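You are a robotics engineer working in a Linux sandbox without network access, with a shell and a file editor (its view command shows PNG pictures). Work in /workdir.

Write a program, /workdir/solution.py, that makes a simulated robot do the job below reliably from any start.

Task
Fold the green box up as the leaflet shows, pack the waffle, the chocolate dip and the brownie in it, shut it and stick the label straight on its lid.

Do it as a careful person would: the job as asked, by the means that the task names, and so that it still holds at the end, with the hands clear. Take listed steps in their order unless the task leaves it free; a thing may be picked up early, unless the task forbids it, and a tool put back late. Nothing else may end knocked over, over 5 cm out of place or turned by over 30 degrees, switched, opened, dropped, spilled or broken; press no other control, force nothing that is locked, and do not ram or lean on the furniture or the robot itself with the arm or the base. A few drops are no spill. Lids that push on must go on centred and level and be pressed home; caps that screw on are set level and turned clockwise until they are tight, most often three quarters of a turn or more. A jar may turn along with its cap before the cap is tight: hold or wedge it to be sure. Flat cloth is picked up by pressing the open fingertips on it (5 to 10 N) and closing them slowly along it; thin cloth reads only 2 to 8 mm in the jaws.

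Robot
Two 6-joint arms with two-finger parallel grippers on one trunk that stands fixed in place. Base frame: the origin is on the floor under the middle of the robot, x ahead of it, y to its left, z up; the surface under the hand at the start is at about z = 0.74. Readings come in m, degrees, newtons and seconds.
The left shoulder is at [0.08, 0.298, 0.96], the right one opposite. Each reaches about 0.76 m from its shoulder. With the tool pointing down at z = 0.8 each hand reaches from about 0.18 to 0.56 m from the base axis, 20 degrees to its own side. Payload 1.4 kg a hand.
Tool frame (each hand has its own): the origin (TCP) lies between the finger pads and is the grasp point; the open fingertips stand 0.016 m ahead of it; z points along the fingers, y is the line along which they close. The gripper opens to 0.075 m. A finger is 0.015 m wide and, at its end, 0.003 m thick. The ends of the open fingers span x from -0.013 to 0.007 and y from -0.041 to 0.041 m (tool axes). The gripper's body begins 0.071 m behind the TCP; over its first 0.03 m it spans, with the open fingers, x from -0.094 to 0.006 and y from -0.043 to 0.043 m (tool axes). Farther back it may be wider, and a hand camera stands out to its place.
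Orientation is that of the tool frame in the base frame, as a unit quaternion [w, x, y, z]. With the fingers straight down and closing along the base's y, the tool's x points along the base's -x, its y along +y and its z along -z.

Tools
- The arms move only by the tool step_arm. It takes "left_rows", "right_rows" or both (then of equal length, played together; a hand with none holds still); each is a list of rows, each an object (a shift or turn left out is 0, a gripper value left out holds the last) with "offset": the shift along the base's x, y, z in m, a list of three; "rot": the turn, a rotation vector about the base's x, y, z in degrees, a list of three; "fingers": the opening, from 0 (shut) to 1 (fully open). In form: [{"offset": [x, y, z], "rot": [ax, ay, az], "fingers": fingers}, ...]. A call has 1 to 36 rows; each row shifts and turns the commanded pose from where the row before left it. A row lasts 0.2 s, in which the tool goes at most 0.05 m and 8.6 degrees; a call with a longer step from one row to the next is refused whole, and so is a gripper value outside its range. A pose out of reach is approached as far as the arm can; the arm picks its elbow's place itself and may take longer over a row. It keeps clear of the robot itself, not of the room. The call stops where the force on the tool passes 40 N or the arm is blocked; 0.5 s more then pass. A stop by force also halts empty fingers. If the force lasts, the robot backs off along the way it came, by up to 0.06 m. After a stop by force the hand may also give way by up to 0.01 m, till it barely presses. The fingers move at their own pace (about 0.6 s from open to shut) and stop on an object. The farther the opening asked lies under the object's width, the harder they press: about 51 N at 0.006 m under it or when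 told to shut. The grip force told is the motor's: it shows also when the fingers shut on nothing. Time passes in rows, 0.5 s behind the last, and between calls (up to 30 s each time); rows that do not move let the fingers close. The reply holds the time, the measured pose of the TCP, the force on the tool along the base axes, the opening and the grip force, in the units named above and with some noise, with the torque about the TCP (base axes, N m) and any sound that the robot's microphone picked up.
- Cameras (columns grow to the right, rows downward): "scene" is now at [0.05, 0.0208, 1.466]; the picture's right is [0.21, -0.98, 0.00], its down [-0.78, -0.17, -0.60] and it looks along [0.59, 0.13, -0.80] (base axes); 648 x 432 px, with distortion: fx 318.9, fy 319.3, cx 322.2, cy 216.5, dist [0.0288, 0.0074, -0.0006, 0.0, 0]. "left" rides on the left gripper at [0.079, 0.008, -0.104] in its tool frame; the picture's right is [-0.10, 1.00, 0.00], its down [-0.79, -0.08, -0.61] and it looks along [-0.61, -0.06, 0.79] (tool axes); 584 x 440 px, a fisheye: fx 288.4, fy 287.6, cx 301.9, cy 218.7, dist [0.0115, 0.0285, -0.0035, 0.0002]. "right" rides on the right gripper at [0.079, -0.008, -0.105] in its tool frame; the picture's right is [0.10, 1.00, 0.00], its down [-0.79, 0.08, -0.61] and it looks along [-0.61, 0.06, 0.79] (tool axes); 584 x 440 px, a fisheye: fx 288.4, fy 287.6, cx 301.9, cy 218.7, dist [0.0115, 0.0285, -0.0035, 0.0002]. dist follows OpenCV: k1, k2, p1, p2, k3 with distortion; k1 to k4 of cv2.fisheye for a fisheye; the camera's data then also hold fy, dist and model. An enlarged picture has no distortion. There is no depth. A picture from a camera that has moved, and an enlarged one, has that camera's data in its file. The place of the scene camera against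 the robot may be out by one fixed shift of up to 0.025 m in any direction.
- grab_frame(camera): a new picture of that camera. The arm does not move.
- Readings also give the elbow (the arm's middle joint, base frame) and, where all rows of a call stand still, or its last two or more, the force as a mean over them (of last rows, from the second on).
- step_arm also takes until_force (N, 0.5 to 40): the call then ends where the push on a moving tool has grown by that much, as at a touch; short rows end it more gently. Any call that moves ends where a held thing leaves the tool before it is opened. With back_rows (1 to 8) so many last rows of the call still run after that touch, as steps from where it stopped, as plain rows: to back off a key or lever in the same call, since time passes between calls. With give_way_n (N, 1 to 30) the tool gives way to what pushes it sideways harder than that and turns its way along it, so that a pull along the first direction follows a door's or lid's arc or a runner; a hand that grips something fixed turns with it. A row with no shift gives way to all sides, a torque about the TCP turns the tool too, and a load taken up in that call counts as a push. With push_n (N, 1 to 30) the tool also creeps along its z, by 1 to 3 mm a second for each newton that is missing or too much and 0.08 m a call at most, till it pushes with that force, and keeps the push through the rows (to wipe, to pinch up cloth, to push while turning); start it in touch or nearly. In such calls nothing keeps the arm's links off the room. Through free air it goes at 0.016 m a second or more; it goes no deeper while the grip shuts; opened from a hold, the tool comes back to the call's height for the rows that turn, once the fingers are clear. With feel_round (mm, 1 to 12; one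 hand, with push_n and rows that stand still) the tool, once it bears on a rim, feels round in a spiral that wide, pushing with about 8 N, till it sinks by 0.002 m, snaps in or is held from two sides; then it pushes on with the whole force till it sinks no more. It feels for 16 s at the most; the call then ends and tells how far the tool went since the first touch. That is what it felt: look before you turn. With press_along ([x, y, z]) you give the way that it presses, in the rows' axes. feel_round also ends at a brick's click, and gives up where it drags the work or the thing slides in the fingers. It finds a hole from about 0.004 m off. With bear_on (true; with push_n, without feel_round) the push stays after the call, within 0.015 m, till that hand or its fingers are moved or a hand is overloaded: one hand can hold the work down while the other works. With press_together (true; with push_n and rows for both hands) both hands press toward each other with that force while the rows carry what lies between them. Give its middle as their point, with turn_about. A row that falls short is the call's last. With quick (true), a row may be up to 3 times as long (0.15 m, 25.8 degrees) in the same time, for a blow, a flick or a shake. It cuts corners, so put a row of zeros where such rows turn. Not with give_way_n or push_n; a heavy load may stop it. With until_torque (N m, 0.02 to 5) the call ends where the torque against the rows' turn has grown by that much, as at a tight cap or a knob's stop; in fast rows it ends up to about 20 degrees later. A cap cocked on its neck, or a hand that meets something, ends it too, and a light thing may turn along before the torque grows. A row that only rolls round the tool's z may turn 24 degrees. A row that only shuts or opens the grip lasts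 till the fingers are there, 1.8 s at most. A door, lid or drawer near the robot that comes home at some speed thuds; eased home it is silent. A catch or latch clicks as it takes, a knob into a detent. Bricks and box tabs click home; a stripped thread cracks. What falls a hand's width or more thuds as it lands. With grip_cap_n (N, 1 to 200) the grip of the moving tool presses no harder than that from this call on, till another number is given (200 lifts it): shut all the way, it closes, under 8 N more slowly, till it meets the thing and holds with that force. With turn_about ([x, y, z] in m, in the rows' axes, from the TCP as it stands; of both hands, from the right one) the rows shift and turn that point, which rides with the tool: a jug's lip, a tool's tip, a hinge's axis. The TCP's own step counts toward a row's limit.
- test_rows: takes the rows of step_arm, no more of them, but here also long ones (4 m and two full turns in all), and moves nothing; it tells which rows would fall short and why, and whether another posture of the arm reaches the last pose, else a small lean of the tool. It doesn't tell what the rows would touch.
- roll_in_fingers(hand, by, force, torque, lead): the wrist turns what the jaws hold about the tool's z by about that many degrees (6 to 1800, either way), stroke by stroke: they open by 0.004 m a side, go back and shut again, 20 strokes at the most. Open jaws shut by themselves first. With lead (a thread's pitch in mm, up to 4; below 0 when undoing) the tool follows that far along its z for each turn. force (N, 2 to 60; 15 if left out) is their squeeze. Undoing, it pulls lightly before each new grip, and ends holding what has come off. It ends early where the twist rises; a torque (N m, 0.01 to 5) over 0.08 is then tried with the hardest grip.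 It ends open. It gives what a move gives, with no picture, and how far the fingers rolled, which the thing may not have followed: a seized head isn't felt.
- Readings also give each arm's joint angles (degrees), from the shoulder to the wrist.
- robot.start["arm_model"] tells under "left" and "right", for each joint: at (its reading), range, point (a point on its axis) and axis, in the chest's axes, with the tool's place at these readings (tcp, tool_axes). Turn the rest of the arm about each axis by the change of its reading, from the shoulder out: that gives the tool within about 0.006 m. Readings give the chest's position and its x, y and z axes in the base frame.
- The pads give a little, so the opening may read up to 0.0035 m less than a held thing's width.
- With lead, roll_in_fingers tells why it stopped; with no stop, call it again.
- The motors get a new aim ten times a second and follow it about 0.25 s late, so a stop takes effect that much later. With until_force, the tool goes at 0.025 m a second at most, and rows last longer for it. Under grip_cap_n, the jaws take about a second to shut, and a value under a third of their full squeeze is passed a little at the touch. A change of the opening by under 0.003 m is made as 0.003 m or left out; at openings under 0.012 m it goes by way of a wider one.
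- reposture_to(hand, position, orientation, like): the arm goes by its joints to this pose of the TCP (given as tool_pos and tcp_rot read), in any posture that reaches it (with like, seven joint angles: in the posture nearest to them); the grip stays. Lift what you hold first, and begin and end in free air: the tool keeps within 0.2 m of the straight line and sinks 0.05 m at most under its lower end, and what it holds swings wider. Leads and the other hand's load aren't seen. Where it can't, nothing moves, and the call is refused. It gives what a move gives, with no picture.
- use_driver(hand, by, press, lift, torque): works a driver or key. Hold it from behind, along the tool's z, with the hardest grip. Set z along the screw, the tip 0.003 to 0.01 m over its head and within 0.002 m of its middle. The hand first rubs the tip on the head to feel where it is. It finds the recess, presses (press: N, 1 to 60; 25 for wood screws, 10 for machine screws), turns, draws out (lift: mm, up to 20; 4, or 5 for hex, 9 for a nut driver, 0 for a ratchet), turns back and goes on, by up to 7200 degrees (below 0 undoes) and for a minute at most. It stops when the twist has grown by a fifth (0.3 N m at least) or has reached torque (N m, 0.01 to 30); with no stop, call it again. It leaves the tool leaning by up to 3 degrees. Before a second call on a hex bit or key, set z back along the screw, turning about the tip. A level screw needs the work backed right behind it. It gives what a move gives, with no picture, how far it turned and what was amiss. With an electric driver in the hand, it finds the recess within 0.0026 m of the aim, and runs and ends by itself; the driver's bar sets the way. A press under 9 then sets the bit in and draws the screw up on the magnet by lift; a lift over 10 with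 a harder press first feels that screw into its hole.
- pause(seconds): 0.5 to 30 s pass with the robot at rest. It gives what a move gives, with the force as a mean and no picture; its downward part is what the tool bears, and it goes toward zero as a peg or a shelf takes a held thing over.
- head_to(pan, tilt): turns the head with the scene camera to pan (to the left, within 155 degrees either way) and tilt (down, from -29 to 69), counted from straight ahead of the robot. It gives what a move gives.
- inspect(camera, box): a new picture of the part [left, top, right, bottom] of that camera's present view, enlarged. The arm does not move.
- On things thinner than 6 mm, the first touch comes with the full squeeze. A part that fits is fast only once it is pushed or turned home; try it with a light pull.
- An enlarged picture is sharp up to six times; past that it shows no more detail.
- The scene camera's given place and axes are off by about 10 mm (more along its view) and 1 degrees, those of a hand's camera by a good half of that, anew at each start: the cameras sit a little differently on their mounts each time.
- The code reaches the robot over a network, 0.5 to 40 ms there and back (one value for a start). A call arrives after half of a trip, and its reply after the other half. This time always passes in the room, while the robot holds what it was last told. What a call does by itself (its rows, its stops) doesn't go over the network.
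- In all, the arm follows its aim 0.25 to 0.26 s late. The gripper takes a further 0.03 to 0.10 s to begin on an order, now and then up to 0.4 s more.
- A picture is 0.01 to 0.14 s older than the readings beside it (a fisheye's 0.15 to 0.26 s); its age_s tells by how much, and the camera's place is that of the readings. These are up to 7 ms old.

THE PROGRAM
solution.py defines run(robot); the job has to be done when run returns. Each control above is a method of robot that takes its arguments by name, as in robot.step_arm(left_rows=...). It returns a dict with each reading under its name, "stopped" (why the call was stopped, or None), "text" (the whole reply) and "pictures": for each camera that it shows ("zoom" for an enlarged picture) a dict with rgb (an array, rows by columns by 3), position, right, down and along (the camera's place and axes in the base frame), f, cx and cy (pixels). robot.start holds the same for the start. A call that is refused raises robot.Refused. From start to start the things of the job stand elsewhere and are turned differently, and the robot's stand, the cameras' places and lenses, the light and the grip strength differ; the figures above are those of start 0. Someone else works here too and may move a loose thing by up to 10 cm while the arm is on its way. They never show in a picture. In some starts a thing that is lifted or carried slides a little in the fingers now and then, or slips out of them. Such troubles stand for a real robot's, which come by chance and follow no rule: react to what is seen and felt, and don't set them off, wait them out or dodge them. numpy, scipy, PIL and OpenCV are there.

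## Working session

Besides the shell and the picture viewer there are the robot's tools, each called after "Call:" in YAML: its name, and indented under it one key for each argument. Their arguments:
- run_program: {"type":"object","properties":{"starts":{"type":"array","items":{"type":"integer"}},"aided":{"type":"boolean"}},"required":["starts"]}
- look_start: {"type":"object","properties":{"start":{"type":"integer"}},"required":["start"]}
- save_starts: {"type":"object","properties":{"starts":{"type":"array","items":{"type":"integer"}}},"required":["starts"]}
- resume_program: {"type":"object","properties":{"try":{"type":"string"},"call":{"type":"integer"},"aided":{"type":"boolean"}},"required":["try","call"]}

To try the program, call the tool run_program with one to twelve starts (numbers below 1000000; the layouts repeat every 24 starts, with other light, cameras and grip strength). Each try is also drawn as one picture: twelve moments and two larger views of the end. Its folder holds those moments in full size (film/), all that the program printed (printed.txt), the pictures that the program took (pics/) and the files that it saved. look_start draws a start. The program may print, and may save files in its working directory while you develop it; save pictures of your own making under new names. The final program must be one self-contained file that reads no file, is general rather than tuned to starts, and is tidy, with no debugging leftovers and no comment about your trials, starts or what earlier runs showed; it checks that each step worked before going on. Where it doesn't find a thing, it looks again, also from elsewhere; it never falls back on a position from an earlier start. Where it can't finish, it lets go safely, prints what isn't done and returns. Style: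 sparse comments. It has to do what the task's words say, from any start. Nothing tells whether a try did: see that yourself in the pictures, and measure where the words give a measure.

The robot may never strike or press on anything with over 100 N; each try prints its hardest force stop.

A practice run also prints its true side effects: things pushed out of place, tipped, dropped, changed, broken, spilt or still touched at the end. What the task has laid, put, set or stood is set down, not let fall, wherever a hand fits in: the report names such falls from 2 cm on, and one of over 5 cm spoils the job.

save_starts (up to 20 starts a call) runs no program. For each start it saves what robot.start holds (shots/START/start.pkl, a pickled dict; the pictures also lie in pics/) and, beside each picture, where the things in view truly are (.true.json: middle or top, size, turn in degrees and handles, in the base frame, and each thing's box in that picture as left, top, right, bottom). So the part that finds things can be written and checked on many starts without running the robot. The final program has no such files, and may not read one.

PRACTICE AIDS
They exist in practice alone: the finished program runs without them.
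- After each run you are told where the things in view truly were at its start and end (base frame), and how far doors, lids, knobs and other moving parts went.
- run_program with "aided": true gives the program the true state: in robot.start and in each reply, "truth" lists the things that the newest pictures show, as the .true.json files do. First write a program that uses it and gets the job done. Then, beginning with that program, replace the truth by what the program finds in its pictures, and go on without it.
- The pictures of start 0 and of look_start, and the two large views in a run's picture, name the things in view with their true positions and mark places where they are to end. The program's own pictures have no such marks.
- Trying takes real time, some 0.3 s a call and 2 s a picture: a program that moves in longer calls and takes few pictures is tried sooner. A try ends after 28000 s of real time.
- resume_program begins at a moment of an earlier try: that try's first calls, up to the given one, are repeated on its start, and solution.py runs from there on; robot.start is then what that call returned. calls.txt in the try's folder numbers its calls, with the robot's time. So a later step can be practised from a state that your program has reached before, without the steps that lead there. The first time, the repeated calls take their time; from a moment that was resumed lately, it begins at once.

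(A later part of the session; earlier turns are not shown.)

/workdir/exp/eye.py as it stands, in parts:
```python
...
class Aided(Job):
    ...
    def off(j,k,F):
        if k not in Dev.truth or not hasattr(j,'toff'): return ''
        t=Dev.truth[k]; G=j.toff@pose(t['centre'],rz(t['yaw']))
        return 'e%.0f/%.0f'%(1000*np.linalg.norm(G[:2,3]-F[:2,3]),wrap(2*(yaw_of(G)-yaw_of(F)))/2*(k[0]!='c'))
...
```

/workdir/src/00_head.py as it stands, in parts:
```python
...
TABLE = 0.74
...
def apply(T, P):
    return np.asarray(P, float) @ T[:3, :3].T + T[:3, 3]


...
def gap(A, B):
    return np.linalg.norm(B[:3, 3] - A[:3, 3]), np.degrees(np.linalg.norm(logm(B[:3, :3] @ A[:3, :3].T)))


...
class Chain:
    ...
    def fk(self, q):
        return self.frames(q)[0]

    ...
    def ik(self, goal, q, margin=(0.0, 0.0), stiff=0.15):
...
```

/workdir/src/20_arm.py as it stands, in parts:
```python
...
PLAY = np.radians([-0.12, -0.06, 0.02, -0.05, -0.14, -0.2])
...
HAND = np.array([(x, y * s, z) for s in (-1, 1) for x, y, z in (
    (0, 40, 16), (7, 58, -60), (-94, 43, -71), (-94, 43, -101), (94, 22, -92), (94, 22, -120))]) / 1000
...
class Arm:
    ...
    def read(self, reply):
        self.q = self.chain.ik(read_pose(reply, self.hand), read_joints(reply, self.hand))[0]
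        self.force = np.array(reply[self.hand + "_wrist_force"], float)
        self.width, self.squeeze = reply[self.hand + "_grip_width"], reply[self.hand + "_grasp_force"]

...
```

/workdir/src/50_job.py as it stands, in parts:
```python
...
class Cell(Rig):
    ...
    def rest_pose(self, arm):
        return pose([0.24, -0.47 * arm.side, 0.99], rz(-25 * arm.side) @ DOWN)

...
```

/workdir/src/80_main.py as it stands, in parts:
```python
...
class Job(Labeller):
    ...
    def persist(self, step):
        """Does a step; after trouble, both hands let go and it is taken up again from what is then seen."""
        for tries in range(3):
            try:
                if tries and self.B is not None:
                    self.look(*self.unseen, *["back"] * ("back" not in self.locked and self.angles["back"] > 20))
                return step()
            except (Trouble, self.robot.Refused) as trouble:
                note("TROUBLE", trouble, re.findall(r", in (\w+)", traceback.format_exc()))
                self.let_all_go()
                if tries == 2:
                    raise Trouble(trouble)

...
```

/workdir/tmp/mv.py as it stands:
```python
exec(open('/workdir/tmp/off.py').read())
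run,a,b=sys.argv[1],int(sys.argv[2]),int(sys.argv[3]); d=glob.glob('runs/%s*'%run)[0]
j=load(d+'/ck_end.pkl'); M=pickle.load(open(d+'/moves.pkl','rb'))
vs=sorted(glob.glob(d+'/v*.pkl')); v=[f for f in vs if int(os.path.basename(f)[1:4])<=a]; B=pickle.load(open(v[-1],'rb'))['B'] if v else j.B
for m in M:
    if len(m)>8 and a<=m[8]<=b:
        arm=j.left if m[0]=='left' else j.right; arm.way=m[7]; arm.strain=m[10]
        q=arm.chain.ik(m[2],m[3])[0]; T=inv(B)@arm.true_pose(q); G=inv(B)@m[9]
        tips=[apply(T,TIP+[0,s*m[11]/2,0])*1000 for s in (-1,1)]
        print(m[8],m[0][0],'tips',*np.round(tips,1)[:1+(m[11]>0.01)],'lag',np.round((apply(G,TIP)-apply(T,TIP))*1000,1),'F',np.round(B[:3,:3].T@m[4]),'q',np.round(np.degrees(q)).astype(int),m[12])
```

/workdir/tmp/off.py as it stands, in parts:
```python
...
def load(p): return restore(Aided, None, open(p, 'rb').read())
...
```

```bash
cd /workdir && cat src/60_fold.py
```

```text
# ---------------------------------------------------------------- folding

class Folder(Arranger):
    """Moves that fold the box. Places are in mm in the box frame; s is -1 on the left and 1 on the right."""

    def at(self, tip, along, camera=(0, -1, 0), finger=None, width=OPEN):
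        """Tool pose; with `finger` (a direction), the tip of the finger on that side goes to `tip`."""
        T = tool(mm(*tip), along, camera)
        if finger is not None:
            T = T @ pose([0, -width / 2 * np.sign(T[:3, 1] @ finger), 0])
        return self.B @ T

    def on_panel(self, name, angles, tip, along, camera):
        return panel_poses(self.B, angles)[name] @ tool(mm(*tip), along, camera)

    def spot(self, name, point, **angles):
        """A point of a panel, in the box frame, with some creases at other angles than they are now."""
        return apply(panel_poses(np.eye(4), {**self.angles, **angles})[name], mm(*point)) * 1000

    def turning(self, T, point, axis, torque):
        """The force at the fingertips that puts this torque on a crease."""
        axis = self.force(*axis)
        lever = apply(T, TIP) - apply(self.B, mm(*point))
        lever -= axis * (lever @ axis)
        return torque * np.cross(axis, lever) / (lever @ lever)

    def hold(self, arm, spot=None, along=None):
        """Keeps a fingertip pressed on the box's floor, anew if the box has moved under it."""
        if spot is None:
            spot, along = ((30, 20, 0), (-0.55, 0, -1)) if arm is self.right else ((-16, 14, 0), (0.4, 0.6, -1))

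        def press(arm):
            T = self.at(spot, along)
            self.approach(arm, raised(T, 0.012), 0.0, tolerance=0.003)
            self.go({arm: T}, step=0.004)
            self.bear({arm: [0, 0, -17]})
            self.bear({arm: [0, 0, -17 + np.clip(arm.force[2] - 24, 0, 4)]}, 1)

        for _ in range(4):
            if arm.load[2] < -12 and np.linalg.norm((apply(inv(self.B) @ arm.T, TIP) - mm(*spot))[:2]) < 0.012:
                return
            if arm.load.any():
                self.let_go(arm, 0.03)
            self.put_back()
            self.trying(press, arm)
            self.look()
        raise Trouble("the box can't be held down")

    def put_back(self):
        """Slides the half-folded box back to its place: by its front wall, or with two fingertips while that is low."""
        for _ in range(3):
            d, a = gap(self.B, self.place)
            if d < 0.018 and a < 9:
                return
            self.park()
            if self.angles["front"] > 60:
                self.trying(self.tow, self.right)
            else:
                self.trying(self.drag, self.drag_paths([self.place]))
            self.park()
            self.look()

    def tow(self, arm):
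        self.approach(arm, self.on_panel("front", self.angles, (arm.side * 35, -104, -0.8), (-arm.side * 0.2, 1, 0), (arm.side, 0, 0)), 0.5)
        self.grip(arm, 0.0, grip_cap_n=35)
        self.turn_box(arm, self.place)
        self.release(arm, 0.03)

    def turn_box(self, arm, goal):
        """Slides the box to `goal` by the wall that this hand holds."""
        held = inv(self.B) @ arm.T
        self.play({arm: [arm.T] * 2}, loads={arm: [0, 0, -3]})
        self.go({arm: [B @ held for B in line(self.B, goal, 0.012, 5)]}, tolerance=0.003)
        self.B = arm.T @ inv(held)

    def let_go(self, arm, up=0.11):
        self.bear({arm: np.zeros(3)}, 3)
        self.go({arm: raised(arm.goal, up)})

    def edge_stroke(self, arm, crease, v, edge, stages):
        """Catches a side flap's edge with one pad and takes it through stages of (places, inward force).

        Places are counted outward and up from the crease. At first only friction lifts the edge."""
        s, holder, (x, z) = arm.side, self.other(arm), edge
        hold, harder = holder.load.copy(), self.attempt % 3
        least = np.clip(np.degrees((self.to_feeder(apply(self.B, mm(s * 242, v, 0))) - 0.048) / OPEN), 1, 6 - 5 * (self.attempt % 4 == 3))

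        def pad(x, z):
            return arm.eased(self.at((s * (crease + x), v, z), (-s * tan(np.interp(x, [110, 135], [7, least])), 0, -1),
                                     finger=(s, 0, 0)), self.B[:3, 0])

        def push(points, newtons, step, down=0):
            inward = self.force(-s * newtons, 0, 0)
            self.go({arm: [pad(*p) for p in points]}, step=step,
                    loads={arm: inward - [0, 0, down], holder: hold - 0.45 * inward})

        if z < 16:
            down = 3.5 + 0.7 * harder
            self.approach(arm, pad(x + 10, 5), 1.0, tolerance=0.005)
            if arm.lag[2] < -0.008:
                raise Stopped("a finger has landed on something")
            push([(x + 9, -2), (x + 6, -3)], 0, 0.003, down)
            push([(x + 2, -3), (x - 2, -3)], 7, 0.003, down)
            push([(x - 3, -3), (x - 4, -3)], 9.5 + harder, 0.003, down - 0.5)
            push([(x - 2, max(7, z)), polar(15, np.hypot(x, z) - 2)], 7 + harder, 0.003)
        else:
            self.approach(arm, pad(x + 14, max(3, z - 22)), 1.0, tolerance=0.005)
            push([(x - 4, max(3, z - 22))], 3, 0.004)
        for points, newtons in stages:
            points = [p for p in points if p[0] < x - 3]
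            if points:
                push(points, newtons if z < 16 else min(newtons, 3), 0.006 if newtons else 0.009)
        return pad

    def crease_back_ear(self, arm):
        pad = self.edge_stroke(arm, 100, 84, polar(self.angles["bear" + "LR"[arm.side > 0]], 56.3), (
            ([polar(a, 52) for a in (20, 28, 36)], 6), ([(34, 31), (26, 31)], 3.5), ([polar(a, 40) for a in (62, 75)], 0.5),
            ([polar(a, 42) for a in range(85, 176, 10)], 0)))
        self.bear({arm: [0, 0, -6]}, 7)
        self.trace("flat", arm)
        self.go({arm: [pad(*polar(a, r)) for a, r in ((160, 44), (130, 46), (100, 50), (80, 60), (80, 90))]},
                step=0.015, loads={arm: np.zeros(3)})

    def lift_front_ear(self, arm):
        pad = self.edge_stroke(arm, 100, -90, polar(self.angles["fear" + "LR"[arm.side > 0]], 56.3), (
            ([polar(a, 52) for a in (20, 24, 28)], 2.8), ([polar(a, 45) for a in (34, 47)], 0), ([polar(47, 45)], 0)))
        self.go({arm: [pad(62, 25), pad(66, 60)]}, step=0.012)

    def lift_front_wall(self, arm):
        """Takes the raised ear as a handle, bends the front wall up by it and lays the ear flat again."""
        s, name = arm.side, "fear" + "LR"[arm.side > 0]

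        def leaning(wall, lean):
            return self.on_panel(name, {"front": wall, name: 55}, (s * 126, -92, -0.8), (-s, tan(lean), 0), (0, -1, 0))

        lean = max((12, 15, 18, 21), key=lambda lean: min(arm.comfort(leaning(wall, lean))[1] for wall in (0, 56)))
        T = leaning(0, lean)
        lower = apply(inv(self.B), apply(T, TIP) - 0.015 * T[:3, 1] * np.sign(T[2, 1])) * 1000

        def under(x, z):
            return shifted(T, self.force(s * (100 + x) - lower[0], 0, z - lower[2]) / 1000)

        self.approach(arm, under(68, 5), 0.4, tolerance=0.003)
        self.go({arm: [under(50, 5), under(40, 8), T]}, step=0.006)
        self.grip(arm, 0.0)
        self.go({arm: [leaning(a, lean) for a in (10, 20, 30, 40, 50, 56, 45, 35, 25)]}, turn=4)
        self.grip(arm, 0.4)
        self.go({arm: arm.goal @ pose([0, 0, -0.045])})

    def flatten_front_ear(self, arm):
        s, name = arm.side, "fear" + "LR"[arm.side > 0]
        wall = self.angles["front"] - 4

        def tip(w):
            p = apply(panel_poses(np.eye(4), {"front": wall, name: w})[name], mm(s * 146, -100, 1)) * 1000
            return self.at(p, (-s * 0.25, 0, -1))

        self.approach(arm, tip(45), 0.0, tolerance=None)
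        self.go({arm: [tip(w) for w in (30, 15, 0, -8, -8, 15, 45)]}, step=0.005)

    def overbend_front_wall(self, arm):
        s = arm.side

        def tip(x, z, lean):
            return self.at((s * 42, -61.6 - x, z), (-s * 0.2, tan(lean), -1), (s, 0, 0))

        def arc(angles, radius, lean, torque):
            path = [tip(*polar(a, radius), lean) for a in angles]
            self.go({arm: path}, step=0.005 if angles[0] > 100 else 0.008, loads={arm: self.turning(path[-1], (0, -61.6, 0), (-1, 0, 0), torque)})

        first = self.angles["front"]
        x, z = polar(first, 67.7)
        self.approach(arm, tip(x + 18, max(6, z - 22), 19), 0.0, tolerance=0.004)
        self.go({arm: tip(x - 3, max(6, z - 22), 24)}, step=0.006)
        for angles in ((20, 35), (50, 65), (80, 95), (110, 125)):
            if angles[0] > first - 5:
                arc(angles, 54, 24, 0.3 if angles[0] > 1.6 * first else 0.08)
        arc((135, 145), 56, 15, 0.4)
        for torque in (0.9, 1.15, 1.35, 1.5):
            arc((163,), 56, 15, torque)
            if np.linalg.norm(arm.force) > 30:
                break
        self.bear({arm: arm.load}, 12)
        self.trace("flat", arm)
        self.go({arm: [tip(*polar(a, 54), 15) for a in (155, 140)]}, step=0.01, loads={arm: np.zeros(3)})
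        self.go({arm: [tip(*polar(a, 54), 15) for a in (120, 100, 85)] + [tip(25, 60, 10), tip(25, 100, 10)]}, step=0.015)

    def crease_front_ear(self, arm):
        """Sweeps the upright ear round with a fingertip, low down so that the wall isn't pushed over."""
        s, wall = arm.side, min(self.angles["front"], 86) - 4

        def tip(w, up=0, off=4):
            (c, n), roll = polar(w, 1), np.interp(w, [10, 90], [70, 50])
            front, out = np.interp(w, [0, 40, 100, 150], [0.6, 0.45, 0, -0.3]), np.interp(w, [0, 60, 120, 170], [0, 0.25, 0.3, 0.2])
            ahead, inward = polar(roll, 1)
            z = 11 + up + max(0, 35 * n * np.cos(np.radians(wall)))
            return self.at((s * (100 + 35 * c + off * n), -61.6 + 35 * n - off * c, z), (-s * out, front, -1),
                           (-s * inward, -ahead, -front * ahead - out * inward))

        first = self.angles["fear" + "LR"[s > 0]] - 8
        self.approach(arm, tip(first, off=15), 0.0, tolerance=0.004)
        for last, newtons in ((30, 1), (90, 1.3), (150, 2.2), (180, 2.5)):
            if last > first:
                c, n = polar(last, newtons)
                self.go({arm: [tip(w) for w in np.linspace(first, last, int(last - first) // 10 + 2)]}, step=0.01,
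                        loads={arm: self.force(-s * n, c, 0)})
                first = last
        self.trace("flat", arm)
        self.go({arm: [tip(w, up) for w, up in ((160, 0), (140, 15), (115, 35), (95, 55), (80, 85))]}, step=0.015,
                loads={arm: np.zeros(3)})

    def side_edge(self, side):
        u, _, z = self.spot("inner" + "LR"[side > 0], (side * 242.5, 0, 0))
        return side * u - 103.3, z

    def lift_side(self, arm):
        pad = self.edge_stroke(arm, 103.3, 0, self.side_edge(arm.side), (
            ([(126, 41), (116, 46)], 4 + self.attempt % 3), ([(100, 52), (86, 59)], 2), ([polar(45, 102), polar(55, 104)], 0.5),
            ([polar(a, r) for a, r in ((65, 108), (75, 112), (87, 116), (99, 118))], 0)))
        self.bear({arm: np.zeros(3)})
        self.trace("up", arm)
        self.go({arm: [pad(*polar(a, r)) for a, r in ((70, 120), (55, 126), (42, 140), (40, 165), (50, 190))]}, step=0.02)

    def raise_back_wall(self, arm):
        """Pinches the back ear's corner and carries it round: the hand turns with it at first, then the ear pivots between the pads."""
        s, name, holder = arm.side, "bear" + "LR"[arm.side > 0], self.other(arm)
        first, ear = self.angles["back"], self.angles[name]

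        def pinch(wall, lean):
            """The ear is turned in a little on the way, so that the fingers pass the front ear."""
            square, turned = (panel_poses(self.B, {"back": wall, name: w})[name] for w in (90, np.interp(wall, [45, 80], [min(ear, 95), 110])))
            T = tool(apply(square, mm(s * 144, 104, -0.8)), self.force(0, tan(lean), -1), self.force(0, -1, 0))
            return turned @ inv(square) @ T @ pose(mm(-1, 0, 8))

        lean = next((lean for lean in range(4, 30, 2) if arm.comfort(pinch(first, lean))[0][2] > np.radians(49)), 30)
        self.approach(arm, raised(pinch(first, lean), 0.03), 0.6, tolerance=0.002)
        self.go({arm: pinch(first, lean)}, step=0.005, tolerance=0.002)
        if np.linalg.norm(arm.lag) > 0.008:
            raise Stopped("the jaws have missed the back ear")
        self.grip(arm, 0.0, grip_cap_n=22)
        hold = min(22.5, -holder.load[2] + 6)
        self.bear({holder: [0, 0, -hold]}, 4)
        rigid, torque, last = first + 40 - lean, 0.65, first
        for wall in [first + 8, rigid] + [wall for wall in (34, 46, 60, 75, 88) if wall > rigid + 7] + [96]:
            path = [pinch(w, np.interp(w, [first, rigid], [lean, 39.5])) for w in np.linspace(last, wall, 4)[1:]]
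            pull = self.turning(path[-1], (0, 61.6, 0), (1, 0, 0), torque if wall > rigid else 0.3)
            load = pull + 10 * (wall > rigid) * unit(np.cross(self.force(1, 0, 0), pull))
            self.go({arm: path}, step=0.005, loads={arm: load, holder: [*(-0.5 * load[:2]), -hold if wall < 70 else -15]})
            self.trace("wall %d %.2f" % (wall, torque), arm)
            torque, last = np.clip(torque + 8 * (wall > rigid) * arm.lag @ unit(pull), 0.45, 1.1), wall
        self.grip(arm, 0.0, grip_cap_n=30)
        self.play({arm: [arm.T] * 3}, loads={arm: [0, 0, -13], holder: np.zeros(3)})

    def trim_back_wall(self, arm):
        """Leaves the held back wall just short of upright: any farther in, the lid's wing would catch the side flap."""
        for _ in range(6):
            by = 88 - self.angles["back"] - max(0, self.angles["lid"] + 1)
            if -2 < by < 2.5 or by > 35:
                break
            T = hinge(apply(self.B, mm(0, 61.6, 0)), self.B[:3, 0], np.radians(by + (by > 0))) @ arm.T
            if by > 0:
                T = hinge(T[:3, 3], self.B[:3, 0], min(0, np.radians(45) - np.arccos(-T[2, 2]))) @ T
                self.go({arm: [T] * 3}, step=0.003, loads={arm: self.force(0, -min(4.5, 0.5 + 0.35 * by), -14 - min(4, 0.5 * by))})
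                self.play({arm: [arm.T] * 3}, loads={arm: [0, 0, -14]})
            else:
                self.go({arm: [T] * 3}, step=0.003, loads={arm: arm.load + self.turning(T, (0, 61.6, 0), (1, 0, 0), max(0.03 * by, -0.12))})
            self.look("back")
        self.grip(arm, 0.0, grip_cap_n=40)
        square = hinge(apply(self.B, mm(arm.side * 100, 61.6, 0)), (0, 0, arm.side), np.radians(8))
        self.go({arm: square @ arm.goal}, turn=3)

    def right_front_wall(self, arm):
        """Pushes the front wall nearly upright, from outside or inside; any farther in, it would catch the side flaps."""
        way = np.sign(88 - self.angles["front"])

        def tip(wall):
            return self.at((arm.side * 62, -62.4 - 5.5 * way - 47 * tan(90 - wall), 47), (-arm.side * 0.2, tan(11 + 14 * way), -1), (arm.side, 0, 0))

        clear = shifted(tip(self.angles["front"]), self.force(0, -0.016 * way, 0))
        self.approach(arm, clear, 0.0, tolerance=0.003)
        self.go({arm: tip(86.5 + 1.5 * way * self.attempt)}, step=0.004, tolerance=0.001)
        self.trace("righted", arm)
        self.go({arm: [clear, raised(clear, 0.05)]}, step=0.012)

    def roll_side(self, arm):
        """One fingertip pushes the side up and over; the other keeps the outer wall upright while the flap goes in."""
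        s, c, holder = arm.side, "LR"[arm.side > 0], self.other(arm)
        hold, self.clicks = holder.load * [0, 0, 1], 0

        def tip(a, z, lean, width):
            return self.at((s * a, 18, z), (-s * tan(lean), tan(36), -1), finger=(-s, 0, 0), width=width / 1000)

        def about(centre, radius, angle, lean, width):
            return (*np.add(centre, polar(angle, radius)), lean, width)

        first, (a, z) = self.angles["outer" + c], self.side_edge(s)
        fresh = first + self.angles["top" + c] + self.angles["inner" + c] < 105
        if fresh:
            now = (a + 103.3 + 15, z - 20, 15, 14) if first < 62 else about((108, 0), 112, 75, 27, 54)
            stages = [([about((108, 0), 112, w, np.interp(w, [45, 80], [15, 30]), np.interp(w, [45, 90], [14, 62]))
                        for w in np.linspace(min(first + 8, 80), 90, 6)], 1.5, 0),
                      ([about((104, 68), 43, w, lean, 62) for w, lean in ((105, 34), (120, 40), (135, 45))], 3, 2)]
        else:
            x, z = polar(first, 68)
            now = (103.3 + max(a + 12, x - 30), max(z - 20, 12) + 49.5, 45, 70)
            stages = [([about(np.add((103.3, 0), polar(w, 52)), 70, 135, 45, 70) for w in np.linspace(first - 5, 84, 5)], 5, 0)]
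        # Pressed near its root, the flap bends at the upper crease, which lets the tabs drop later.
        stages += [([(70, 87, 45, 48)], 8, 3), ([(76, 73, 38, 36)], 7, 8), ([(74, 63, 28, 34), (69, 50, 16, 37)], 6, 7),
                   ([(60, 34, 5, 45), (57, 24, -2, 49), (64, 16, -10, 50)], 3, 3)]
        self.approach(arm, tip(*now), now[3] / 1000 / OPEN, clear=0.16, tolerance=None)
        for points, inward, down in stages:
            rows, now = ramp([now] + points, (7, 7, 3, 4)), points[-1]
            push = self.force(-s * inward, 0, -down) * (1 if fresh else 0.4)
            self.play({arm: [tip(*row) for row in rows]}, [row[3] / 1000 / OPEN for row in rows],
                      {arm: push, holder: hold - push * [0.5, 0.5, 0]}, grip_cap_n=200)
            self.trace("roll", arm)
            if arm.lag[2] < -0.022 or np.linalg.norm(arm.lag) > 0.025:
                raise Stopped("the side doesn't roll in")
        self.bear({arm: [0, 0, -2], holder: hold}, 2)
        self.grip(arm, 0.0, grip_cap_n=35)
        self.trace("shut", arm)
        for _ in range(2):
            if 0.017 < arm.width < 0.036:
                # The tabs are caught on the floor: squeeze again, lower down.
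                self.grip(arm, (arm.width + 0.008) / OPEN, grip_cap_n=200)
                self.go({arm: [tip(64, 10, -10, 50)] * 3}, step=0.004, loads={arm: [0, 0, -9]})
                self.bear({arm: np.zeros(3)}, 2)
                self.grip(arm, 0.0)
                self.trace("again", arm)
        if not 0.006 < arm.width < 0.026:
            raise Stopped("the side wall is not between the jaws")
        self.grip(arm, 0.0, grip_cap_n=10)
        self.go({arm: tip(75, 22, 0, 50)}, step=0.004, turn=3, loads={arm: np.zeros(3)})
        self.bear({arm: [0, 0, -13]})
        self.trace("down %s" % self.clicks, arm)
        self.press_ridge(arm)

    def press_ridge(self, arm):
        """Leans the jaws along the double wall till the palm presses its ridge and the tabs go home."""
        def astride(z):
            return self.at((arm.side * 100, 30, z), (0, tan(45), -1))

        self.grip(arm, 0.0, grip_cap_n=5)
        self.go({arm: astride(17)}, step=0.006, turn=3, loads={arm: np.zeros(3)})
        self.trace("leaned %s" % self.clicks, arm)
        arm.contact = PALM
        for newtons in (12, 19, 25, 30):
            self.go({arm: [astride(10)] * 3}, step=0.003, loads={arm: [0, 0, -newtons]})
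            self.trace("palm %s" % self.clicks, arm)
            if arm.force[2] > 30:
                break
        load = arm.load
        for _ in range(3):
            if self.clicks >= 2:
                break
            # The tabs stand beside their slots: squeeze them over, and let go of them under the palm's push.
            self.go({arm: [astride(19)] * 2}, step=0.003, loads={arm: np.zeros(3)})
            self.grip(arm, 0.0, grip_cap_n=45)
            self.trace("again", arm)
            self.go({arm: [astride(10)] * 3}, step=0.003, loads={arm: 0.7 * load})
            self.grip(arm, (arm.width + 0.0035) / OPEN)
            self.bear({arm: load}, 3)
            self.trace("palm %s" % self.clicks, arm)
```

```bash
cd /workdir && sed -i 's/\*\["back"\] \* ("back" not in self.locked and self.angles\["back"\] > 20))/*["back"] * int("back" not in self.locked and self.angles["back"] > 20))/' src/80_main.py && grep -n '"back"\] \*' src/80_main.py; awk -F'[][]' '$2>=395 && $2<=470' runs/088_start123/log.txt | cut -c1-210; python3 tmp/mv.py 088_start123 440 452 | cut -c1-170
```

```text
210:                    self.look(*self.unseen, *["back"] * int("back" not in self.locked and self.angles["back"] > 20))
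[395] wall 60 0.52 box [0.411, 0.045, 0.741] -90 tilt 0 | F=88 B=57 feL=92 beL=101 oL=31 tL=30 iL=3 feR=91 beR=97 l tip [-89.8  47.4  48. ] err [ 3.9 -3.7 -4.9] F [-2.  5. 12.] g22.6 w2
[396] wall 75 0.48 box [0.411, 0.045, 0.741] -90 tilt 0 | F=88 B=68 feL=92 beL=107 oL=31 tL=30 iL=3 feR=91 beR=97 l tip [-86.5  36.6  42.4] err [ 3.  -0.8 -4. ] F [-1.  3. 13.] g23.4 w3
[397] wall 88 0.46 box [0.411, 0.045, 0.741] -90 tilt 0 | F=88 B=83 feL=92 beL=108 oL=31 tL=30 iL=3 feR=91 beR=96 l tip [-87.6  22.7  31.6] err [ 0.2 -4.3 -6.7] F [2. 3. 8.] g24.0 w3
[398] wall 96 0.45 box [0.411, 0.045, 0.741] -90 tilt 0 | F=88 B=91 feL=92 beL=108 oL=31 tL=30 iL=3 feR=91 beR=96 l tip [-87.1  17.7  25.2] err [ 0.4 -3.6 -7.1] F [1. 1. 8.] g22.5 w2
[404] look back [414, 47] -90  F=88 B=92/92 feL=95 beL=98/109! oL=30 tL=31 feR=94 beR=98 oR=36 tR=25  1289/127 
[406] look back [414, 47] -90  F=88 B=90/89 feL=95 beL=98/110! oL=33 tL=32 feR=94 beR=97 oR=35 tR=26  1387/141 
[408] look back [417, 46] -91  F=88 B=90/88 feL=95 beL=98/113! oL=32 tL=31 feR=94 beR=97 oR=35 tR=27  1365/116 
[410] CKPT free call 410
[413] roll box [0.413, 0.044, 0.741] -92 tilt 0 | feL=92 beL=105 oL=31 tL=30 feR=91 beR=96 oR=75 tR=36 iR=4 wR=1 r tip [130.5  17.6  96.5] err [-4.4 -0.4 -0. ] F [ 2. -2.  1.] g0.1 w62
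[414] roll box [0.413, 0.044, 0.741] -92 tilt 0 | feL=92 beL=105 oL=31 tL=30 feR=91 beR=96 oR=90 tR=48 iR=8 wR=1 r tip [88.9 13.  72.4] err [-6.7 -5.  -4.1] F [-0. -0.  3.] g0.0 w62
[415] roll box [0.413, 0.046, 0.741] -92 tilt 0 | feL=92 beL=106 oL=31 tL=30 feR=97 beR=97 oR=90 tR=52 iR=9 wR=-1 r tip [85.6 12.8 69.7] err [-1.3 -5.2 -0.4] F [13. -5.  9.] g1.9 w48
[416] roll box [0.413, 0.048, 0.741] -92 tilt 0 | feL=92 beL=107 oL=31 tL=30 feR=98 beR=99 oR=91 tR=76 iR=11 wR=-2 r tip [86.5 13.  60.4] err [-3.7 -5.  -1.5] F [5. 2. 6.] g2.9 w36
[417] roll box [0.413, 0.048, 0.741] -92 tilt 0 | feL=92 beL=106 oL=31 tL=30 feR=94 beR=94 oR=90 tR=99 iR=32 wR=-2 r tip [81.2 13.4 40.5] err [-5.5 -4.6 -4.4] F [ 7. -2.  6.] g3.2 w37
[418] roll box [0.413, 0.048, 0.741] -92 tilt 0 | B=88 feL=92 beL=106 oL=31 tL=30 feR=94 beR=94 oR=90 tR=99 iR=38 r tip [74.9 13.3 23.9] err [-13.7  -4.7   3.6] F [ 6. -2.  5.] g1.7 w50
[421] shut box [0.412, 0.049, 0.741] -92 tilt 0 | B=88 feL=92 beL=106 oL=31 tL=30 feR=91 beR=91 oR=90 tR=89 iR=75 r tip [86.9 10.9 20.9] err [-1.7 -7.1  0.6] F [2. 0. 6.] g33.1 w22
[426] again box [0.413, 0.049, 0.742] -92 tilt 0 | B=88 feL=92 beL=106 oL=31 tL=30 feR=90 beR=90 oR=90 tR=75 iR=106 r tip [92.9  3.   9.5] err [  4.2 -15.   -4.8] F [ 1.  2. -5.] g59.9 w8
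[429] down 0 box [0.409, 0.036, 0.741] -92 tilt 0 | feL=92 beL=104 oL=31 tL=30 iL=3 feR=90 beR=90 oR=90 tR=75 iR=104 r tip [104.    1.6  10.4] err [  4.  -16.4 -11.6] F [-4.  0.  9.] g14.2 w16
[431] leaned 0 box [0.409, 0.036, 0.742] -92 tilt 0 | feL=92 beL=103 oL=31 tL=30 iL=3 feR=90 beR=90 oR=90 tR=80 iR=100 r tip [104.9   3.9   9.9] err [  4.9 -26.1  -7.1] F [-0.  1. -3.] g5.9 w17
[432] TEXT heard: click, click
[432] palm 2 box [0.41, 0.036, 0.741] -91 tilt 0 | feL=92 beL=103 oL=31 tL=30 iL=3 feR=90 beR=90 oR=90 tR=81 iR=99 r tip [103.9   8.9  12. ] err [  3.9 -21.1   2. ] F [ 6. -6. 26.] g3.8 w17
[433] palm 2 box [0.41, 0.036, 0.741] -91 tilt 0 | feL=92 beL=103 oL=31 tL=30 iL=3 feR=90 beR=90 oR=90 tR=81 iR=99 r tip [105.8   9.2   9. ] err [  5.8 -20.8  -1. ] F [ 5. -6. 31.] g3.6 w17
[442] look outerL topL [421, 21] -86  F=88 B=88 feL=91/85 beL=99 oL=32/31 tL=32/30  1603/103 
[442] CKPT right call 442
[443] hold right 0
[449] trying a finger has landed on the wall
[457] look  [424, 40] -83  F=88 B=88 feL=98/85! beL=101/96 oL=31 tL=32  1560/117 
[458] hold right 0
[464] trying a finger has landed on the wall
440 l tips [-46.6 -13.6  88.7] [-65.3 -17.2  88.2] lag [-11.3  -6.   -4.3] F [2. 2. 0.] q [ 39  17 121  16 115  41]  oF3
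441 l tips [-413.3 -162.4  229.6] [-430.4 -170.7  229.6] lag [-3.3 -3.7  2.3] F [ 1. -2. -1.] q [-41   4  99  77  89 -18]  oF3
444 r tips [131.2  12.3  94.3] [100.2   8.7 101.5] lag [ 7.3 16.7  0.8] F [ 1. -2.  1.] q [ 32  17 124   0  97  29]  oF2
445 r tips [133.2  16.3  22. ] [102.1  13.   28.7] lag [ 6.9 13.  -1.3] F [-0.  1.  2.] q [ 33  29 128 -17  98  29]  oF2
446 r tips [128.8  15.1  18.2] [97.5 11.  23.9] lag [11.4 14.6  3. ] F [ 1. -2.  3.] q [ 34  30 128 -18 100  28]  oF3
447 r tips [127.1  17.4  19. ] [95.8 13.2 24.4] lag [13.1 12.4  2.3] F [ 2. -2.  2.] q [ 34  30 127 -16 100  27]  oF3
448 r tips [127.2  17.1  18.8] [95.9 12.9 24.2] lag [13.  12.7  2.5] F [ 2. -3.  1.] q [ 34  30 127 -16 100  27]  oF3
449 r tips [127.1  17.2  18.8] [95.8 13.  24.2] lag [13.1 12.6  2.5] F [ 2. -2.  1.] q [ 34  30 127 -16 100  27]  oF3
450 r tips [113.5   3.2  13.5] [84.1 -2.7 24.7] lag [12.6 14.8  2.4] F [-2.  2. -1.] q [ 31  30 131 -22  87  29]  oF2
451 r tips [117.4   3.4  11.6] [77.2 -4.8 27.3] lag [14.1 15.8  2. ] F [-2.  2. -1.] q [ 31  30 131 -22  86  30]  oF1
452 r tips [131.6 -27.4  64.6] [ 91.5 -35.7  80.8] lag [12.8  9.5 -5.9] F [-1.  2. -1.] q [ 32  14 139 -16  87  30]  oF2
```

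```bash
cd /workdir && awk -F'[][]' '$2>=735' runs/088_start117/log.txt | cut -c1-230
```

```text
[736] pinched box [0.454, 0.009, 0.741] -90 tilt 0 | F=90 lid=3 tuck=1 wL=87 feR=90 beR=90 oR=90 tR=89 iR=92 wR=85 l tip [-49.3  55.8 220.9] err [ 0.7  2.  -3.3] F [-2. -4.  0.] g35.8 w2
[738] swung box [0.454, 0.009, 0.741] -90 tilt 0 | F=90 lid=-1 tuck=87 wL=87 feR=90 beR=90 oR=90 tR=89 iR=92 wR=85 l tip [-52.6  19.1 191.7] err [-2.6  0.8  1.1] F [-2. -1.  6.] g36.1 w2
[741] route right via 1 spare 1 least 18
[749] handed box [0.456, 0.008, 0.741] -91 tilt 0 | B=90 lid=3 tuck=86 tL=81 wL=87 beR=90 oR=90 tR=88 iR=92 wR=85 r tip [ 25.6  35.  186.6] err [ 5.6 -7.1 -2.1] F [-1. -1.  3.] g0.2 w62
[752] clasped [-1.7  2.1 -4.9] box [0.466, 0.011, 0.741] -95 tilt 0 | B=90 lid=3 tuck=95 tL=81 wL=87 beR=90 oR=90 tR=88 iR=92 wR=85 r tip [ 22.2  41.2 177.1] err [ 2.2 -1.5 -0.6] F [ 3. -5.  2.] g1.0 w62
[753] clasped [-1.7  2.1 -4.9] box [0.466, 0.011, 0.741] -95 tilt 0 | B=90 lid=5 tuck=107 tL=81 wL=87 beR=90 oR=90 tR=88 iR=92 wR=85 r tip [ 21.6  40.8 164.2] err [ 1.6  1.2 -3.4] F [-1.  4.  2.] g0.1 w55
[754] clasped [-1.7  2.1 -4.9] box [0.466, 0.011, 0.741] -95 tilt 0 | B=90 lid=6 tuck=110 tL=81 wL=87 beR=90 oR=90 tR=88 iR=92 wR=85 r tip [ 21.4  41.6 163.8] err [ 1.4  3.3 -0.7] F [-2.  3.  3.] g1.8 w44
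[755] clasped [-1.7  2.1 -4.9] box [0.466, 0.011, 0.741] -95 tilt 0 | B=91 lid=7 tuck=116 tL=81 wL=87 beR=90 oR=90 tR=88 iR=92 wR=85 r tip [ 21.5  44.7 163.7] err [1.5 3.3 1.1] F [ 2. -6.  0.] g2.6 w35
[756] CKPT clasped call 756
[757] look tuck [456, 12] -95  lid=8 tuck=123/116 wL=92/87 wR=89/85  921/231 
[758] lid 15 box [0.466, 0.011, 0.741] -95 tilt 0 | F=90 B=91 lid=27 tuck=113 wL=87 feR=90 oR=90 tR=88 iR=92 wR=85 r tip [ 21.6  10.4 147.6] err [  1.6 -11.7  -8.6] F [-2.  2.  6.] g2.0 w34
[759] lid 30 box [0.465, 0.007, 0.741] -95 tilt 0 | F=90 lid=50 tuck=104 wL=88 feR=90 beR=90 oR=90 tR=88 iR=92 wR=88 r tip [ 25.5 -22.2 121.9] err [  5.5 -22.7 -21.1] F [-1.  2.  3.] g1.9 w34
[760] lid 45 box [0.47, 0.008, 0.741] -94 tilt 0 | F=90 lid=58 tuck=103 wL=88 feR=90 beR=90 oR=90 tR=88 iR=92 wR=88 r tip [ 24.6 -31.2 108.4] err [  4.6 -14.4 -16.3] F [ 1. -1.  3.] g1.4 w34
[761] lid 64 box [0.479, 0.011, 0.742] -93 tilt 0 | F=91 lid=59 tuck=107 wL=88 feR=90 beR=90 oR=90 tR=88 iR=92 wR=88 r tip [ 14.5 -29.  109.4] err [-5.5  1.9 13.3] F [ 0. -0.  5.] g3.1 w35
[762] roll 69 box [0.476, 0.009, 0.742] -93 tilt 0 | F=90 lid=73 tuck=71 wL=89 feR=90 beR=90 oR=90 tR=88 iR=92 wR=89 r tip [ 16.7 -47.6  87.1] err [-3.3 -5.7 -2.3] F [ 0.  1. -1.] g0.7 w41
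[763] roll 72 box [0.476, 0.008, 0.742] -93 tilt 0 | F=90 lid=80 tuck=69 feL=90 feR=90 beR=90 oR=90 tR=88 iR=92 wR=89 r tip [ 24.5 -60.7  76.9] err [  4.5 -10.2 -11.3] F [-0.  1. -0.] g0.4 w46
[764] roll 77 box [0.477, 0.008, 0.741] -93 tilt 0 | F=90 lid=83 tuck=69 feL=90 feR=90 beR=90 oR=90 tR=88 iR=92 wR=89 r tip [ 24.4 -66.2  77. ] err [  4.4  -8.5 -11.5] F [ 0. -2.  1.] g0.0 w49
[765] roll 88 box [0.477, 0.008, 0.741] -93 tilt 0 | F=90 lid=78 tuck=74 feL=90 feR=90 beR=90 oR=90 tR=88 iR=92 wR=89 r tip [ 34.2 -80.   49.7] err [ 14.2 -24.4 -23.4] F [ 1. -4.  2.] g0.0 w40
[769] look lid tuck [480, 17] -94 ERR[-4, -1, 0] lid=73 tuck=22 wL=89 wR=100  356/269 BAD
[771] look lid tuck [478, 12] -131 ERR[-6, -6, -37] lid=72 tuck=85 wL=90 wR=87  79/252 BAD
[774] look lid tuck [489, 9] -133 ERR[4, -10, -39] lid=78 tuck=67 wL=90 wR=89  52/246 BAD
[775] TROUBLE the box can't be made out ['persist', 'shut_lid', 'look']
[776] look lid tuck [480, 17] -94 ERR[-4, -1, 0] lid=74 tuck=16 wL=90 wR=87  449/291 BAD
[778] look lid tuck [498, 9] -131 ERR[14, -9, -37] lid=83 tuck=64 wL=90 wR=88  81/242 BAD
[781] look lid tuck [493, 12] -135 ERR[8, -6, -41] lid=83 tuck=66 wL=90 wR=88  77/229 BAD
[782] TROUBLE the box can't be made out ['persist', 'look']
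[783] look lid tuck [481, 17] -94 ERR[-4, -1, 0] lid=85 tuck=125 wL=85 wR=135  264/307 BAD
[785] look lid tuck [491, 12] -136 ERR[7, -6, -42] lid=84 tuck=66 wL=90 wR=88  79/223 BAD
[788] look lid tuck [490, 12] -137 ERR[6, -6, -43] lid=83 tuck=68 wL=90 wR=88  75/224 BAD
[789] TROUBLE the box can't be made out ['persist', 'look']
[789] GAVE UP the box can't be made out
[790] end box [0.493, 0.016, 0.741] -94 tilt 0 |  
[790] things c[462, -31, 751],40,t0 b[471, 53, 751],-93,t0 l[632, -367, 815],-75,t0
[790] CKPT end call 790
```

```bash
cd /workdir && python3 tmp/mv.py 088_start123 410 446 | grep " r " | cut -c1-170; sed -n 418,436p runs/088_start123/calls.txt | cut -c1-100; grep -n "aim\|TEXT\|tested" runs/088_start123/log.txt | cut -c1-200 | tail -20
```

```text
411 r tips [220.6   9.8 159.7] [207.1  10.3 163.3] lag [1.4 3.6 7.7] F [0. 0. 1.] q [ 16   4 121  21  88  25]  oF6
412 r tips [222.4  10.7  72.8] [208.9  11.3  76.4] lag [1.  2.9 4.8] F [0. 1. 2.] q [ 16  14 132  -1  89  25]  oF6
413 r tips [159.   15.6  80.6] [105.2  16.9 112.3] lag [4.4 0.3 0. ] F [ 2. -2.  1.] q [ 22  17 128  -6  79  38] iR=4 tR=36 oR=75 oF10
414 r tips [112.6  12.3  50.4] [68.2 13.8 94.4] lag [6.8 4.7 4.1] F [-0. -0.  3.] q [ 21  27 128 -20  66  46] tR=48 iR=8 oR=90 oF9
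415 r tips [104.   12.4  52.6] [70.3 13.5 86.8] lag [1.5 5.2 0.4] F [12. -6.  9.] q [ 22  28 128 -21  65  47] tR=52 beL=106 iR=9 feR=97 wR=-1 oF8
416 r tips [102.1  12.7  49.2] [74.  13.6 71.6] lag [3.8 4.9 1.5] F [5. 2. 6.] q [ 25  27 128 -19  74  45] tR=76 iR=11 beR=99 feR=98 wR=-2 oF6
417 r tips [100.6  13.3  35.1] [65.  14.  45.9] lag [5.7 4.4 4.4] F [ 7. -2.  6.] q [ 35  30 120  -5  98  40] tR=99 iR=32 beR=94 feR=94 oF6
418 r tips [101.2  13.3  22.1] [51.8 14.3 25.8] lag [13.8  4.3 -3.6] F [ 6. -2.  5.] q [ 41  36 110   6 110  39] iR=38 beR=94 feR=94 oF10
419 r tips [102.5  14.1  22.5] [53.3 15.2 25.8] lag [12.4  3.4 -3.8] F [-1.  1.  1.] q [ 40  36 110   6 110  39]  oF10
420 r tips [99.5 10.6 20.6] [76.8 11.3 21.3] lag [ 2.2  7.1 -0.6] F [ 2. -1.  7.] q [ 40  35 111   7 111  38] iR=71 beR=91 tR=92 feR=91 oF10
421 r tips [99.3 10.6 20.6] [77.3 11.3 21.3] lag [ 2.   7.1 -0.6] F [2. 0. 6.] q [ 40  35 111   7 111  38] iR=75 tR=89 oF11
422 r tips [100.6   9.2  20.1] [70.7  9.9 21.4] lag [ 4.6  8.5 -0.4] F [0. 1. 2.] q [ 40  35 110   7 110  38] iR=67 oR=89 beR=90 tR=90 feR=90 oF12
423 r tips [99.7 -0.3  3. ] [69.8 -0.   4.6] lag [ 5.6 18.2 10.5] F [1. 2. 9.] q [ 40  37 112   6 108  39] iR=66 tR=96 oF11
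424 r tips [100.2   1.4   6.2] [70.1  1.9  7.5] lag [ 5.1 16.4  7.5] F [ 1. -1. -3.] q [ 40  37 111   6 109  39]  oF11
425 r tips [98.3  2.7  9.4] lag [-3.8 15.2  4.9] F [-0.  2. -5.] q [ 40  36 111   8 111  39] iR=106 tR=75 oF11
426 r tips [98.3  2.7  9.5] lag [-3.8 15.2  4.8] F [ 1.  1. -5.] q [ 40  36 111   8 111  39]  oF11
427 r tips [98.6  2.7  9.5] lag [-3.8 15.2  4.8] F [ 2.  1. -4.] q [ 40  36 111   8 111  39]  oF10
428 r tips [113.9  -0.4   8.5] [99.7 -0.  10.5] lag [-5.1 17.9 12.5] F [-7.  5. -6.] q [ 37  32 121  -4 104  38] beL=104 tR=74 oF14
429 r tips [113.    1.    9.1] [97.2  1.3 11.7] lag [-3.5 16.5 11.6] F [-4.  0.  9.] q [ 36  33 122  -4 103  37] iR=104 tR=75 oF13
430 r tips [112.9   0.    8.5] [96.2  0.3 11.5] lag [-2.9 17.5 12. ] F [-3.  3.  8.] q [ 36  32 122  -4 102  37] iR=102 tR=77 oF12
431 r tips [114.7   3.4   8.4] [97.6  3.5 11.3] lag [-4.1 26.2  7.1] F [-0.  1. -3.] q [ 38  32 127 -16 107  37] iR=100 tR=80 oF13
432 r tips [113.7   8.5  10.6] [96.9  8.4 13.5] lag [-3.3 21.2 -2. ] F [ 6. -6. 26.] q [ 38  32 127 -17 107  36] iR=99 tR=81 oF9
433 r tips [115.6   8.8   7.5] [98.8  8.6 10.4] lag [-5.1 21.   1. ] F [ 5. -7. 31.] q [ 37  33 128 -18 107  36]  oF10
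434 r tips [121.5   6.7   7.7] [96.8  6.  16.1] lag [-2.   2.4 -2.9] F [-0. -1. -2.] q [ 34  31 134 -29  99  37] beL=101 feL=91 oF12
435 r tips [122.5   4.3   5. ] [77.9  2.5 22.6] lag [ 7.   5.3 -4.8] F [ 0. -1. -1.] q [ 33  31 134 -30  96  39]  oF11
436 r tips [127.9 -51.5  77.8] [ 84.1 -54.6  97.1] lag [ 12.8   2.3 -11.9] F [-1.  3. -1.] q [ 38   8 145 -19  97  41]  oF12
437 r tips [ 527.2 -195.   226.9] [ 487.8 -169.1  236.1] lag [8.3 3.9 0.4] F [-2. -1. -2.] q [-47   8  96  83  81 -14]  oF13
444 r tips [131.2  12.3  94.3] [100.2   8.7 101.5] lag [ 7.3 16.7  0.8] F [ 1. -2.  1.] q [ 32  17 124   0  97  29]  oF2
445 r tips [133.2  16.3  22. ] [102.1  13.   28.7] lag [ 6.9 13.  -1.3] F [-0.  1.  2.] q [ 33  29 128 -17  98  29]  oF2
446 r tips [128.8  15.1  18.2] [97.5 11.  23.9] lag [11.4 14.6  3. ] F [ 1. -2.  3.] q [ 34  30 128 -18 100  28]  oF3
418 675.8 s step_arm
419 676.7 s step_arm
420 678.6 s step_arm
421 680.3 s step_arm
422 681.4 s step_arm
423 682.8 s step_arm
424 684.1 s step_arm
425 685.4 s step_arm
426 686.5 s step_arm
427 687.7 s step_arm
428 689.0 s step_arm
429 690.8 s step_arm
430 691.9 s step_arm
431 693.2 s step_arm
432 694.8 s step_arm
433 695.9 s step_arm
434 697.4 s step_arm
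435 698.7 s step_arm
436 699.8 s step_arm
106:[432] TEXT heard: click, click
```

```bash
cd /workdir && cat > tmp/t2.py <<'P'
exec(open('/workdir/tmp/off.py').read())
import glob,sys
rows=[]
for d in sorted(glob.glob('runs/088_start*')):
    j=load(d+'/ck_end.pkl'); M=pickle.load(open(d+'/moves.pkl','rb'))
    for m in M:
        hand,told,P,q,F,tq,aim,way,n,goal,strain=m[:11]
        a=j.left if hand=='left' else j.right
        if np.abs(strain).max()>0 or apply(goal,HAND)[:,2].min()<TABLE+0.095: continue
        qq=a.chain.ik(P,q)[0]
        e=np.degrees(aim-PLAY*way-qq)
        rest=gap(goal,j.rest_pose(a))[0]<0.02
        lag=1000*np.linalg.norm(a.chain.fk(aim-PLAY*way)[:3,3]-P[:3,3])
        rows.append((d[-3:],n,hand[0],rest,lag,e))
for rest in (True,False):
    E=np.array([r[5] for r in rows if r[3]==rest]); L=np.array([r[4] for r in rows if r[3]==rest])
    print(rest,len(E),'lag',np.percentile(L,[50,90,97,99]))
    for p in (1,10,50,90,99): print(p,np.percentile(E,p,axis=0).round(2).tolist())
for r in rows:
    if r[3] and r[4]>7: print(r[0],r[1],r[2],'%.0f'%r[4],r[5].round(1).tolist())
P
OMP_NUM_THREADS=1 python3 tmp/t2.py | head -70
```

```text
True 703 lag [  3.8   8.6  13.4 514.7]
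1 [-103.23, -42.72, -2.48, -2.54, -56.18, -2.44]
10 [-0.42, -0.94, -1.09, -0.57, -0.43, -1.41]
50 [0.04, -0.21, -0.11, 0.35, -0.02, -0.44]
90 [0.69, 0.55, 0.79, 1.36, 0.71, 0.63]
99 [5.27, 1.42, 12.78, 37.5, 7.97, 6.64]
False 1791 lag [ 4.5 10.  13.5 16.3]
1 [-0.75, -4.74, -6.48, -9.52, -1.14, -1.99]
10 [-0.28, -0.96, -1.32, -2.31, -0.54, -0.71]
50 [0.03, -0.09, -0.11, -0.04, 0.03, -0.01]
90 [0.44, 0.74, 1.52, 1.69, 0.82, 0.85]
99 [1.02, 3.25, 8.39, 5.18, 4.58, 2.47]
108 769 r 11 [0.1, -1.0, -1.4, -0.4, -0.1, 0.0]
108 770 r 8 [0.3, 1.2, 0.7, 0.7, 1.0, 1.0]
108 781 l 10 [-0.2, -1.3, -1.0, -0.6, -0.9, -0.2]
108 782 l 9 [0.0, 1.3, 0.7, 0.5, 0.1, 0.5]
109 723 r 8 [0.3, -1.2, 0.3, 1.2, 0.5, 0.4]
109 940 r 520 [-102.8, -43.5, 12.0, 43.0, -56.2, 8.0]
109 941 r 518 [-103.2, -43.4, 12.7, 40.6, -56.2, 7.3]
109 942 r 516 [-103.2, -43.4, 12.8, 39.9, -56.3, 7.1]
109 943 r 515 [-103.4, -43.3, 12.8, 39.2, -56.3, 6.9]
109 944 r 514 [-103.5, -42.8, 13.5, 37.8, -56.2, 6.7]
109 945 r 514 [-103.5, -42.7, 13.5, 37.6, -56.2, 6.5]
109 946 r 515 [-103.6, -42.8, 13.9, 37.3, -56.3, 6.5]
109 947 r 515 [-103.6, -42.6, 13.7, 37.6, -56.3, 6.7]
109 948 r 515 [-103.6, -42.6, 13.7, 37.5, -56.3, 6.6]
109 990 l 13 [-0.4, -0.3, -2.0, -0.2, -1.6, 1.5]
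109 991 l 9 [-0.1, 2.0, 0.1, 1.0, -0.5, 2.7]
110 206 l 8 [0.2, -1.3, 0.0, -1.8, -0.7, -0.1]
110 207 l 12 [0.3, 1.1, 1.8, -0.4, 0.4, 0.8]
110 211 r 10 [0.5, -0.7, -1.3, 1.6, -1.3, -0.5]
110 212 r 17 [0.3, -1.8, -2.0, 0.9, -1.9, -0.6]
110 213 r 8 [0.4, 1.1, -0.5, 2.2, -0.6, 0.6]
110 478 r 9 [4.4, -0.7, 0.8, -2.5, 8.0, -0.9]
110 600 r 7 [5.0, -0.9, 0.5, -2.3, 7.8, -0.2]
110 605 l 9 [0.5, -0.0, -1.9, 2.4, 0.4, -1.0]
111 229 l 8 [0.1, -1.7, 0.2, -1.7, -0.6, -0.4]
111 230 l 11 [0.6, 1.2, 1.4, -0.1, 0.7, 0.6]
111 274 r 9 [0.2, -0.2, -1.7, 1.5, -1.4, -0.6]
111 275 r 13 [-0.2, -1.2, -1.9, 0.5, -2.0, -0.8]
111 296 r 8 [0.4, -0.9, -0.2, 1.4, -0.0, -0.7]
111 365 r 10 [-0.9, -0.7, -0.5, 1.5, 0.5, -1.5]
111 396 r 8 [-0.4, -0.3, -0.9, 2.0, -0.1, -1.0]
111 400 l 8 [0.8, 0.2, -1.4, 2.3, 0.2, -0.1]
111 434 l 7 [-0.2, 0.1, -1.1, 2.2, 0.2, -0.9]
111 438 r 8 [0.3, -0.3, -0.8, 2.0, 0.1, -0.3]
111 999 r 11 [-0.4, -1.4, -1.3, -0.2, -0.5, -0.5]
111 1000 r 10 [-0.2, 0.6, 1.3, 0.6, 0.6, 0.4]
111 1005 l 11 [-0.1, -1.5, -1.1, -0.4, -0.6, -0.1]
111 1006 l 9 [0.3, 1.1, 0.7, 0.9, 0.6, 0.8]
115 362 r 8 [2.9, -0.1, -1.3, 0.1, 4.5, -1.0]
115 426 r 8 [2.7, -0.0, 0.8, -2.3, 4.1, -0.0]
115 602 r 10 [2.0, -0.2, -0.5, -1.4, 4.9, 0.2]
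115 697 r 17 [-0.2, 1.6, 2.2, -0.3, 0.1, 1.2]
116 325 l 7 [-0.5, -0.7, 0.0, 1.2, -0.2, -1.7]
116 552 r 7 [1.0, 0.4, -0.5, -0.9, 2.7, -0.2]
116 557 l 7 [0.2, -1.1, 0.8, 0.9, -0.2, -1.1]
116 640 r 11 [-0.4, -0.5, -1.4, -0.8, -0.1, -0.0]
116 641 r 11 [0.1, 1.3, 1.2, 0.2, 0.9, 0.7]
116 720 l 8 [-0.4, 0.5, 1.2, -1.0, 0.0, -0.7]
117 322 r 13 [0.3, -0.8, -1.2, -1.5, 1.2, -0.6]
117 323 r 9 [0.7, 1.5, 0.6, 0.0, 2.3, 0.4]
117 352 l 13 [-0.2, -1.4, -1.2, -1.2, -0.8, -0.0]
117 490 l 9 [-0.3, 0.3, 0.8, 1.1, 0.1, -0.6]
117 712 l 8 [-0.5, -0.9, 0.2, 1.2, 0.4, -0.6]
123 437 r 8 [6.8, -2.0, 1.1, -3.3, 10.0, -0.6]
123 456 r 9 [6.8, -2.8, 2.4, -4.9, 10.0, 0.1]
123 486 r 8 [6.6, -1.9, 1.1, -3.3, 10.3, -0.3]
123 501 r 11 [7.0, -1.7, 0.7, -3.5, 10.3, 0.0]
123 516 r 8 [6.9, -2.2, 1.4, -3.5, 10.2, -0.2]
```

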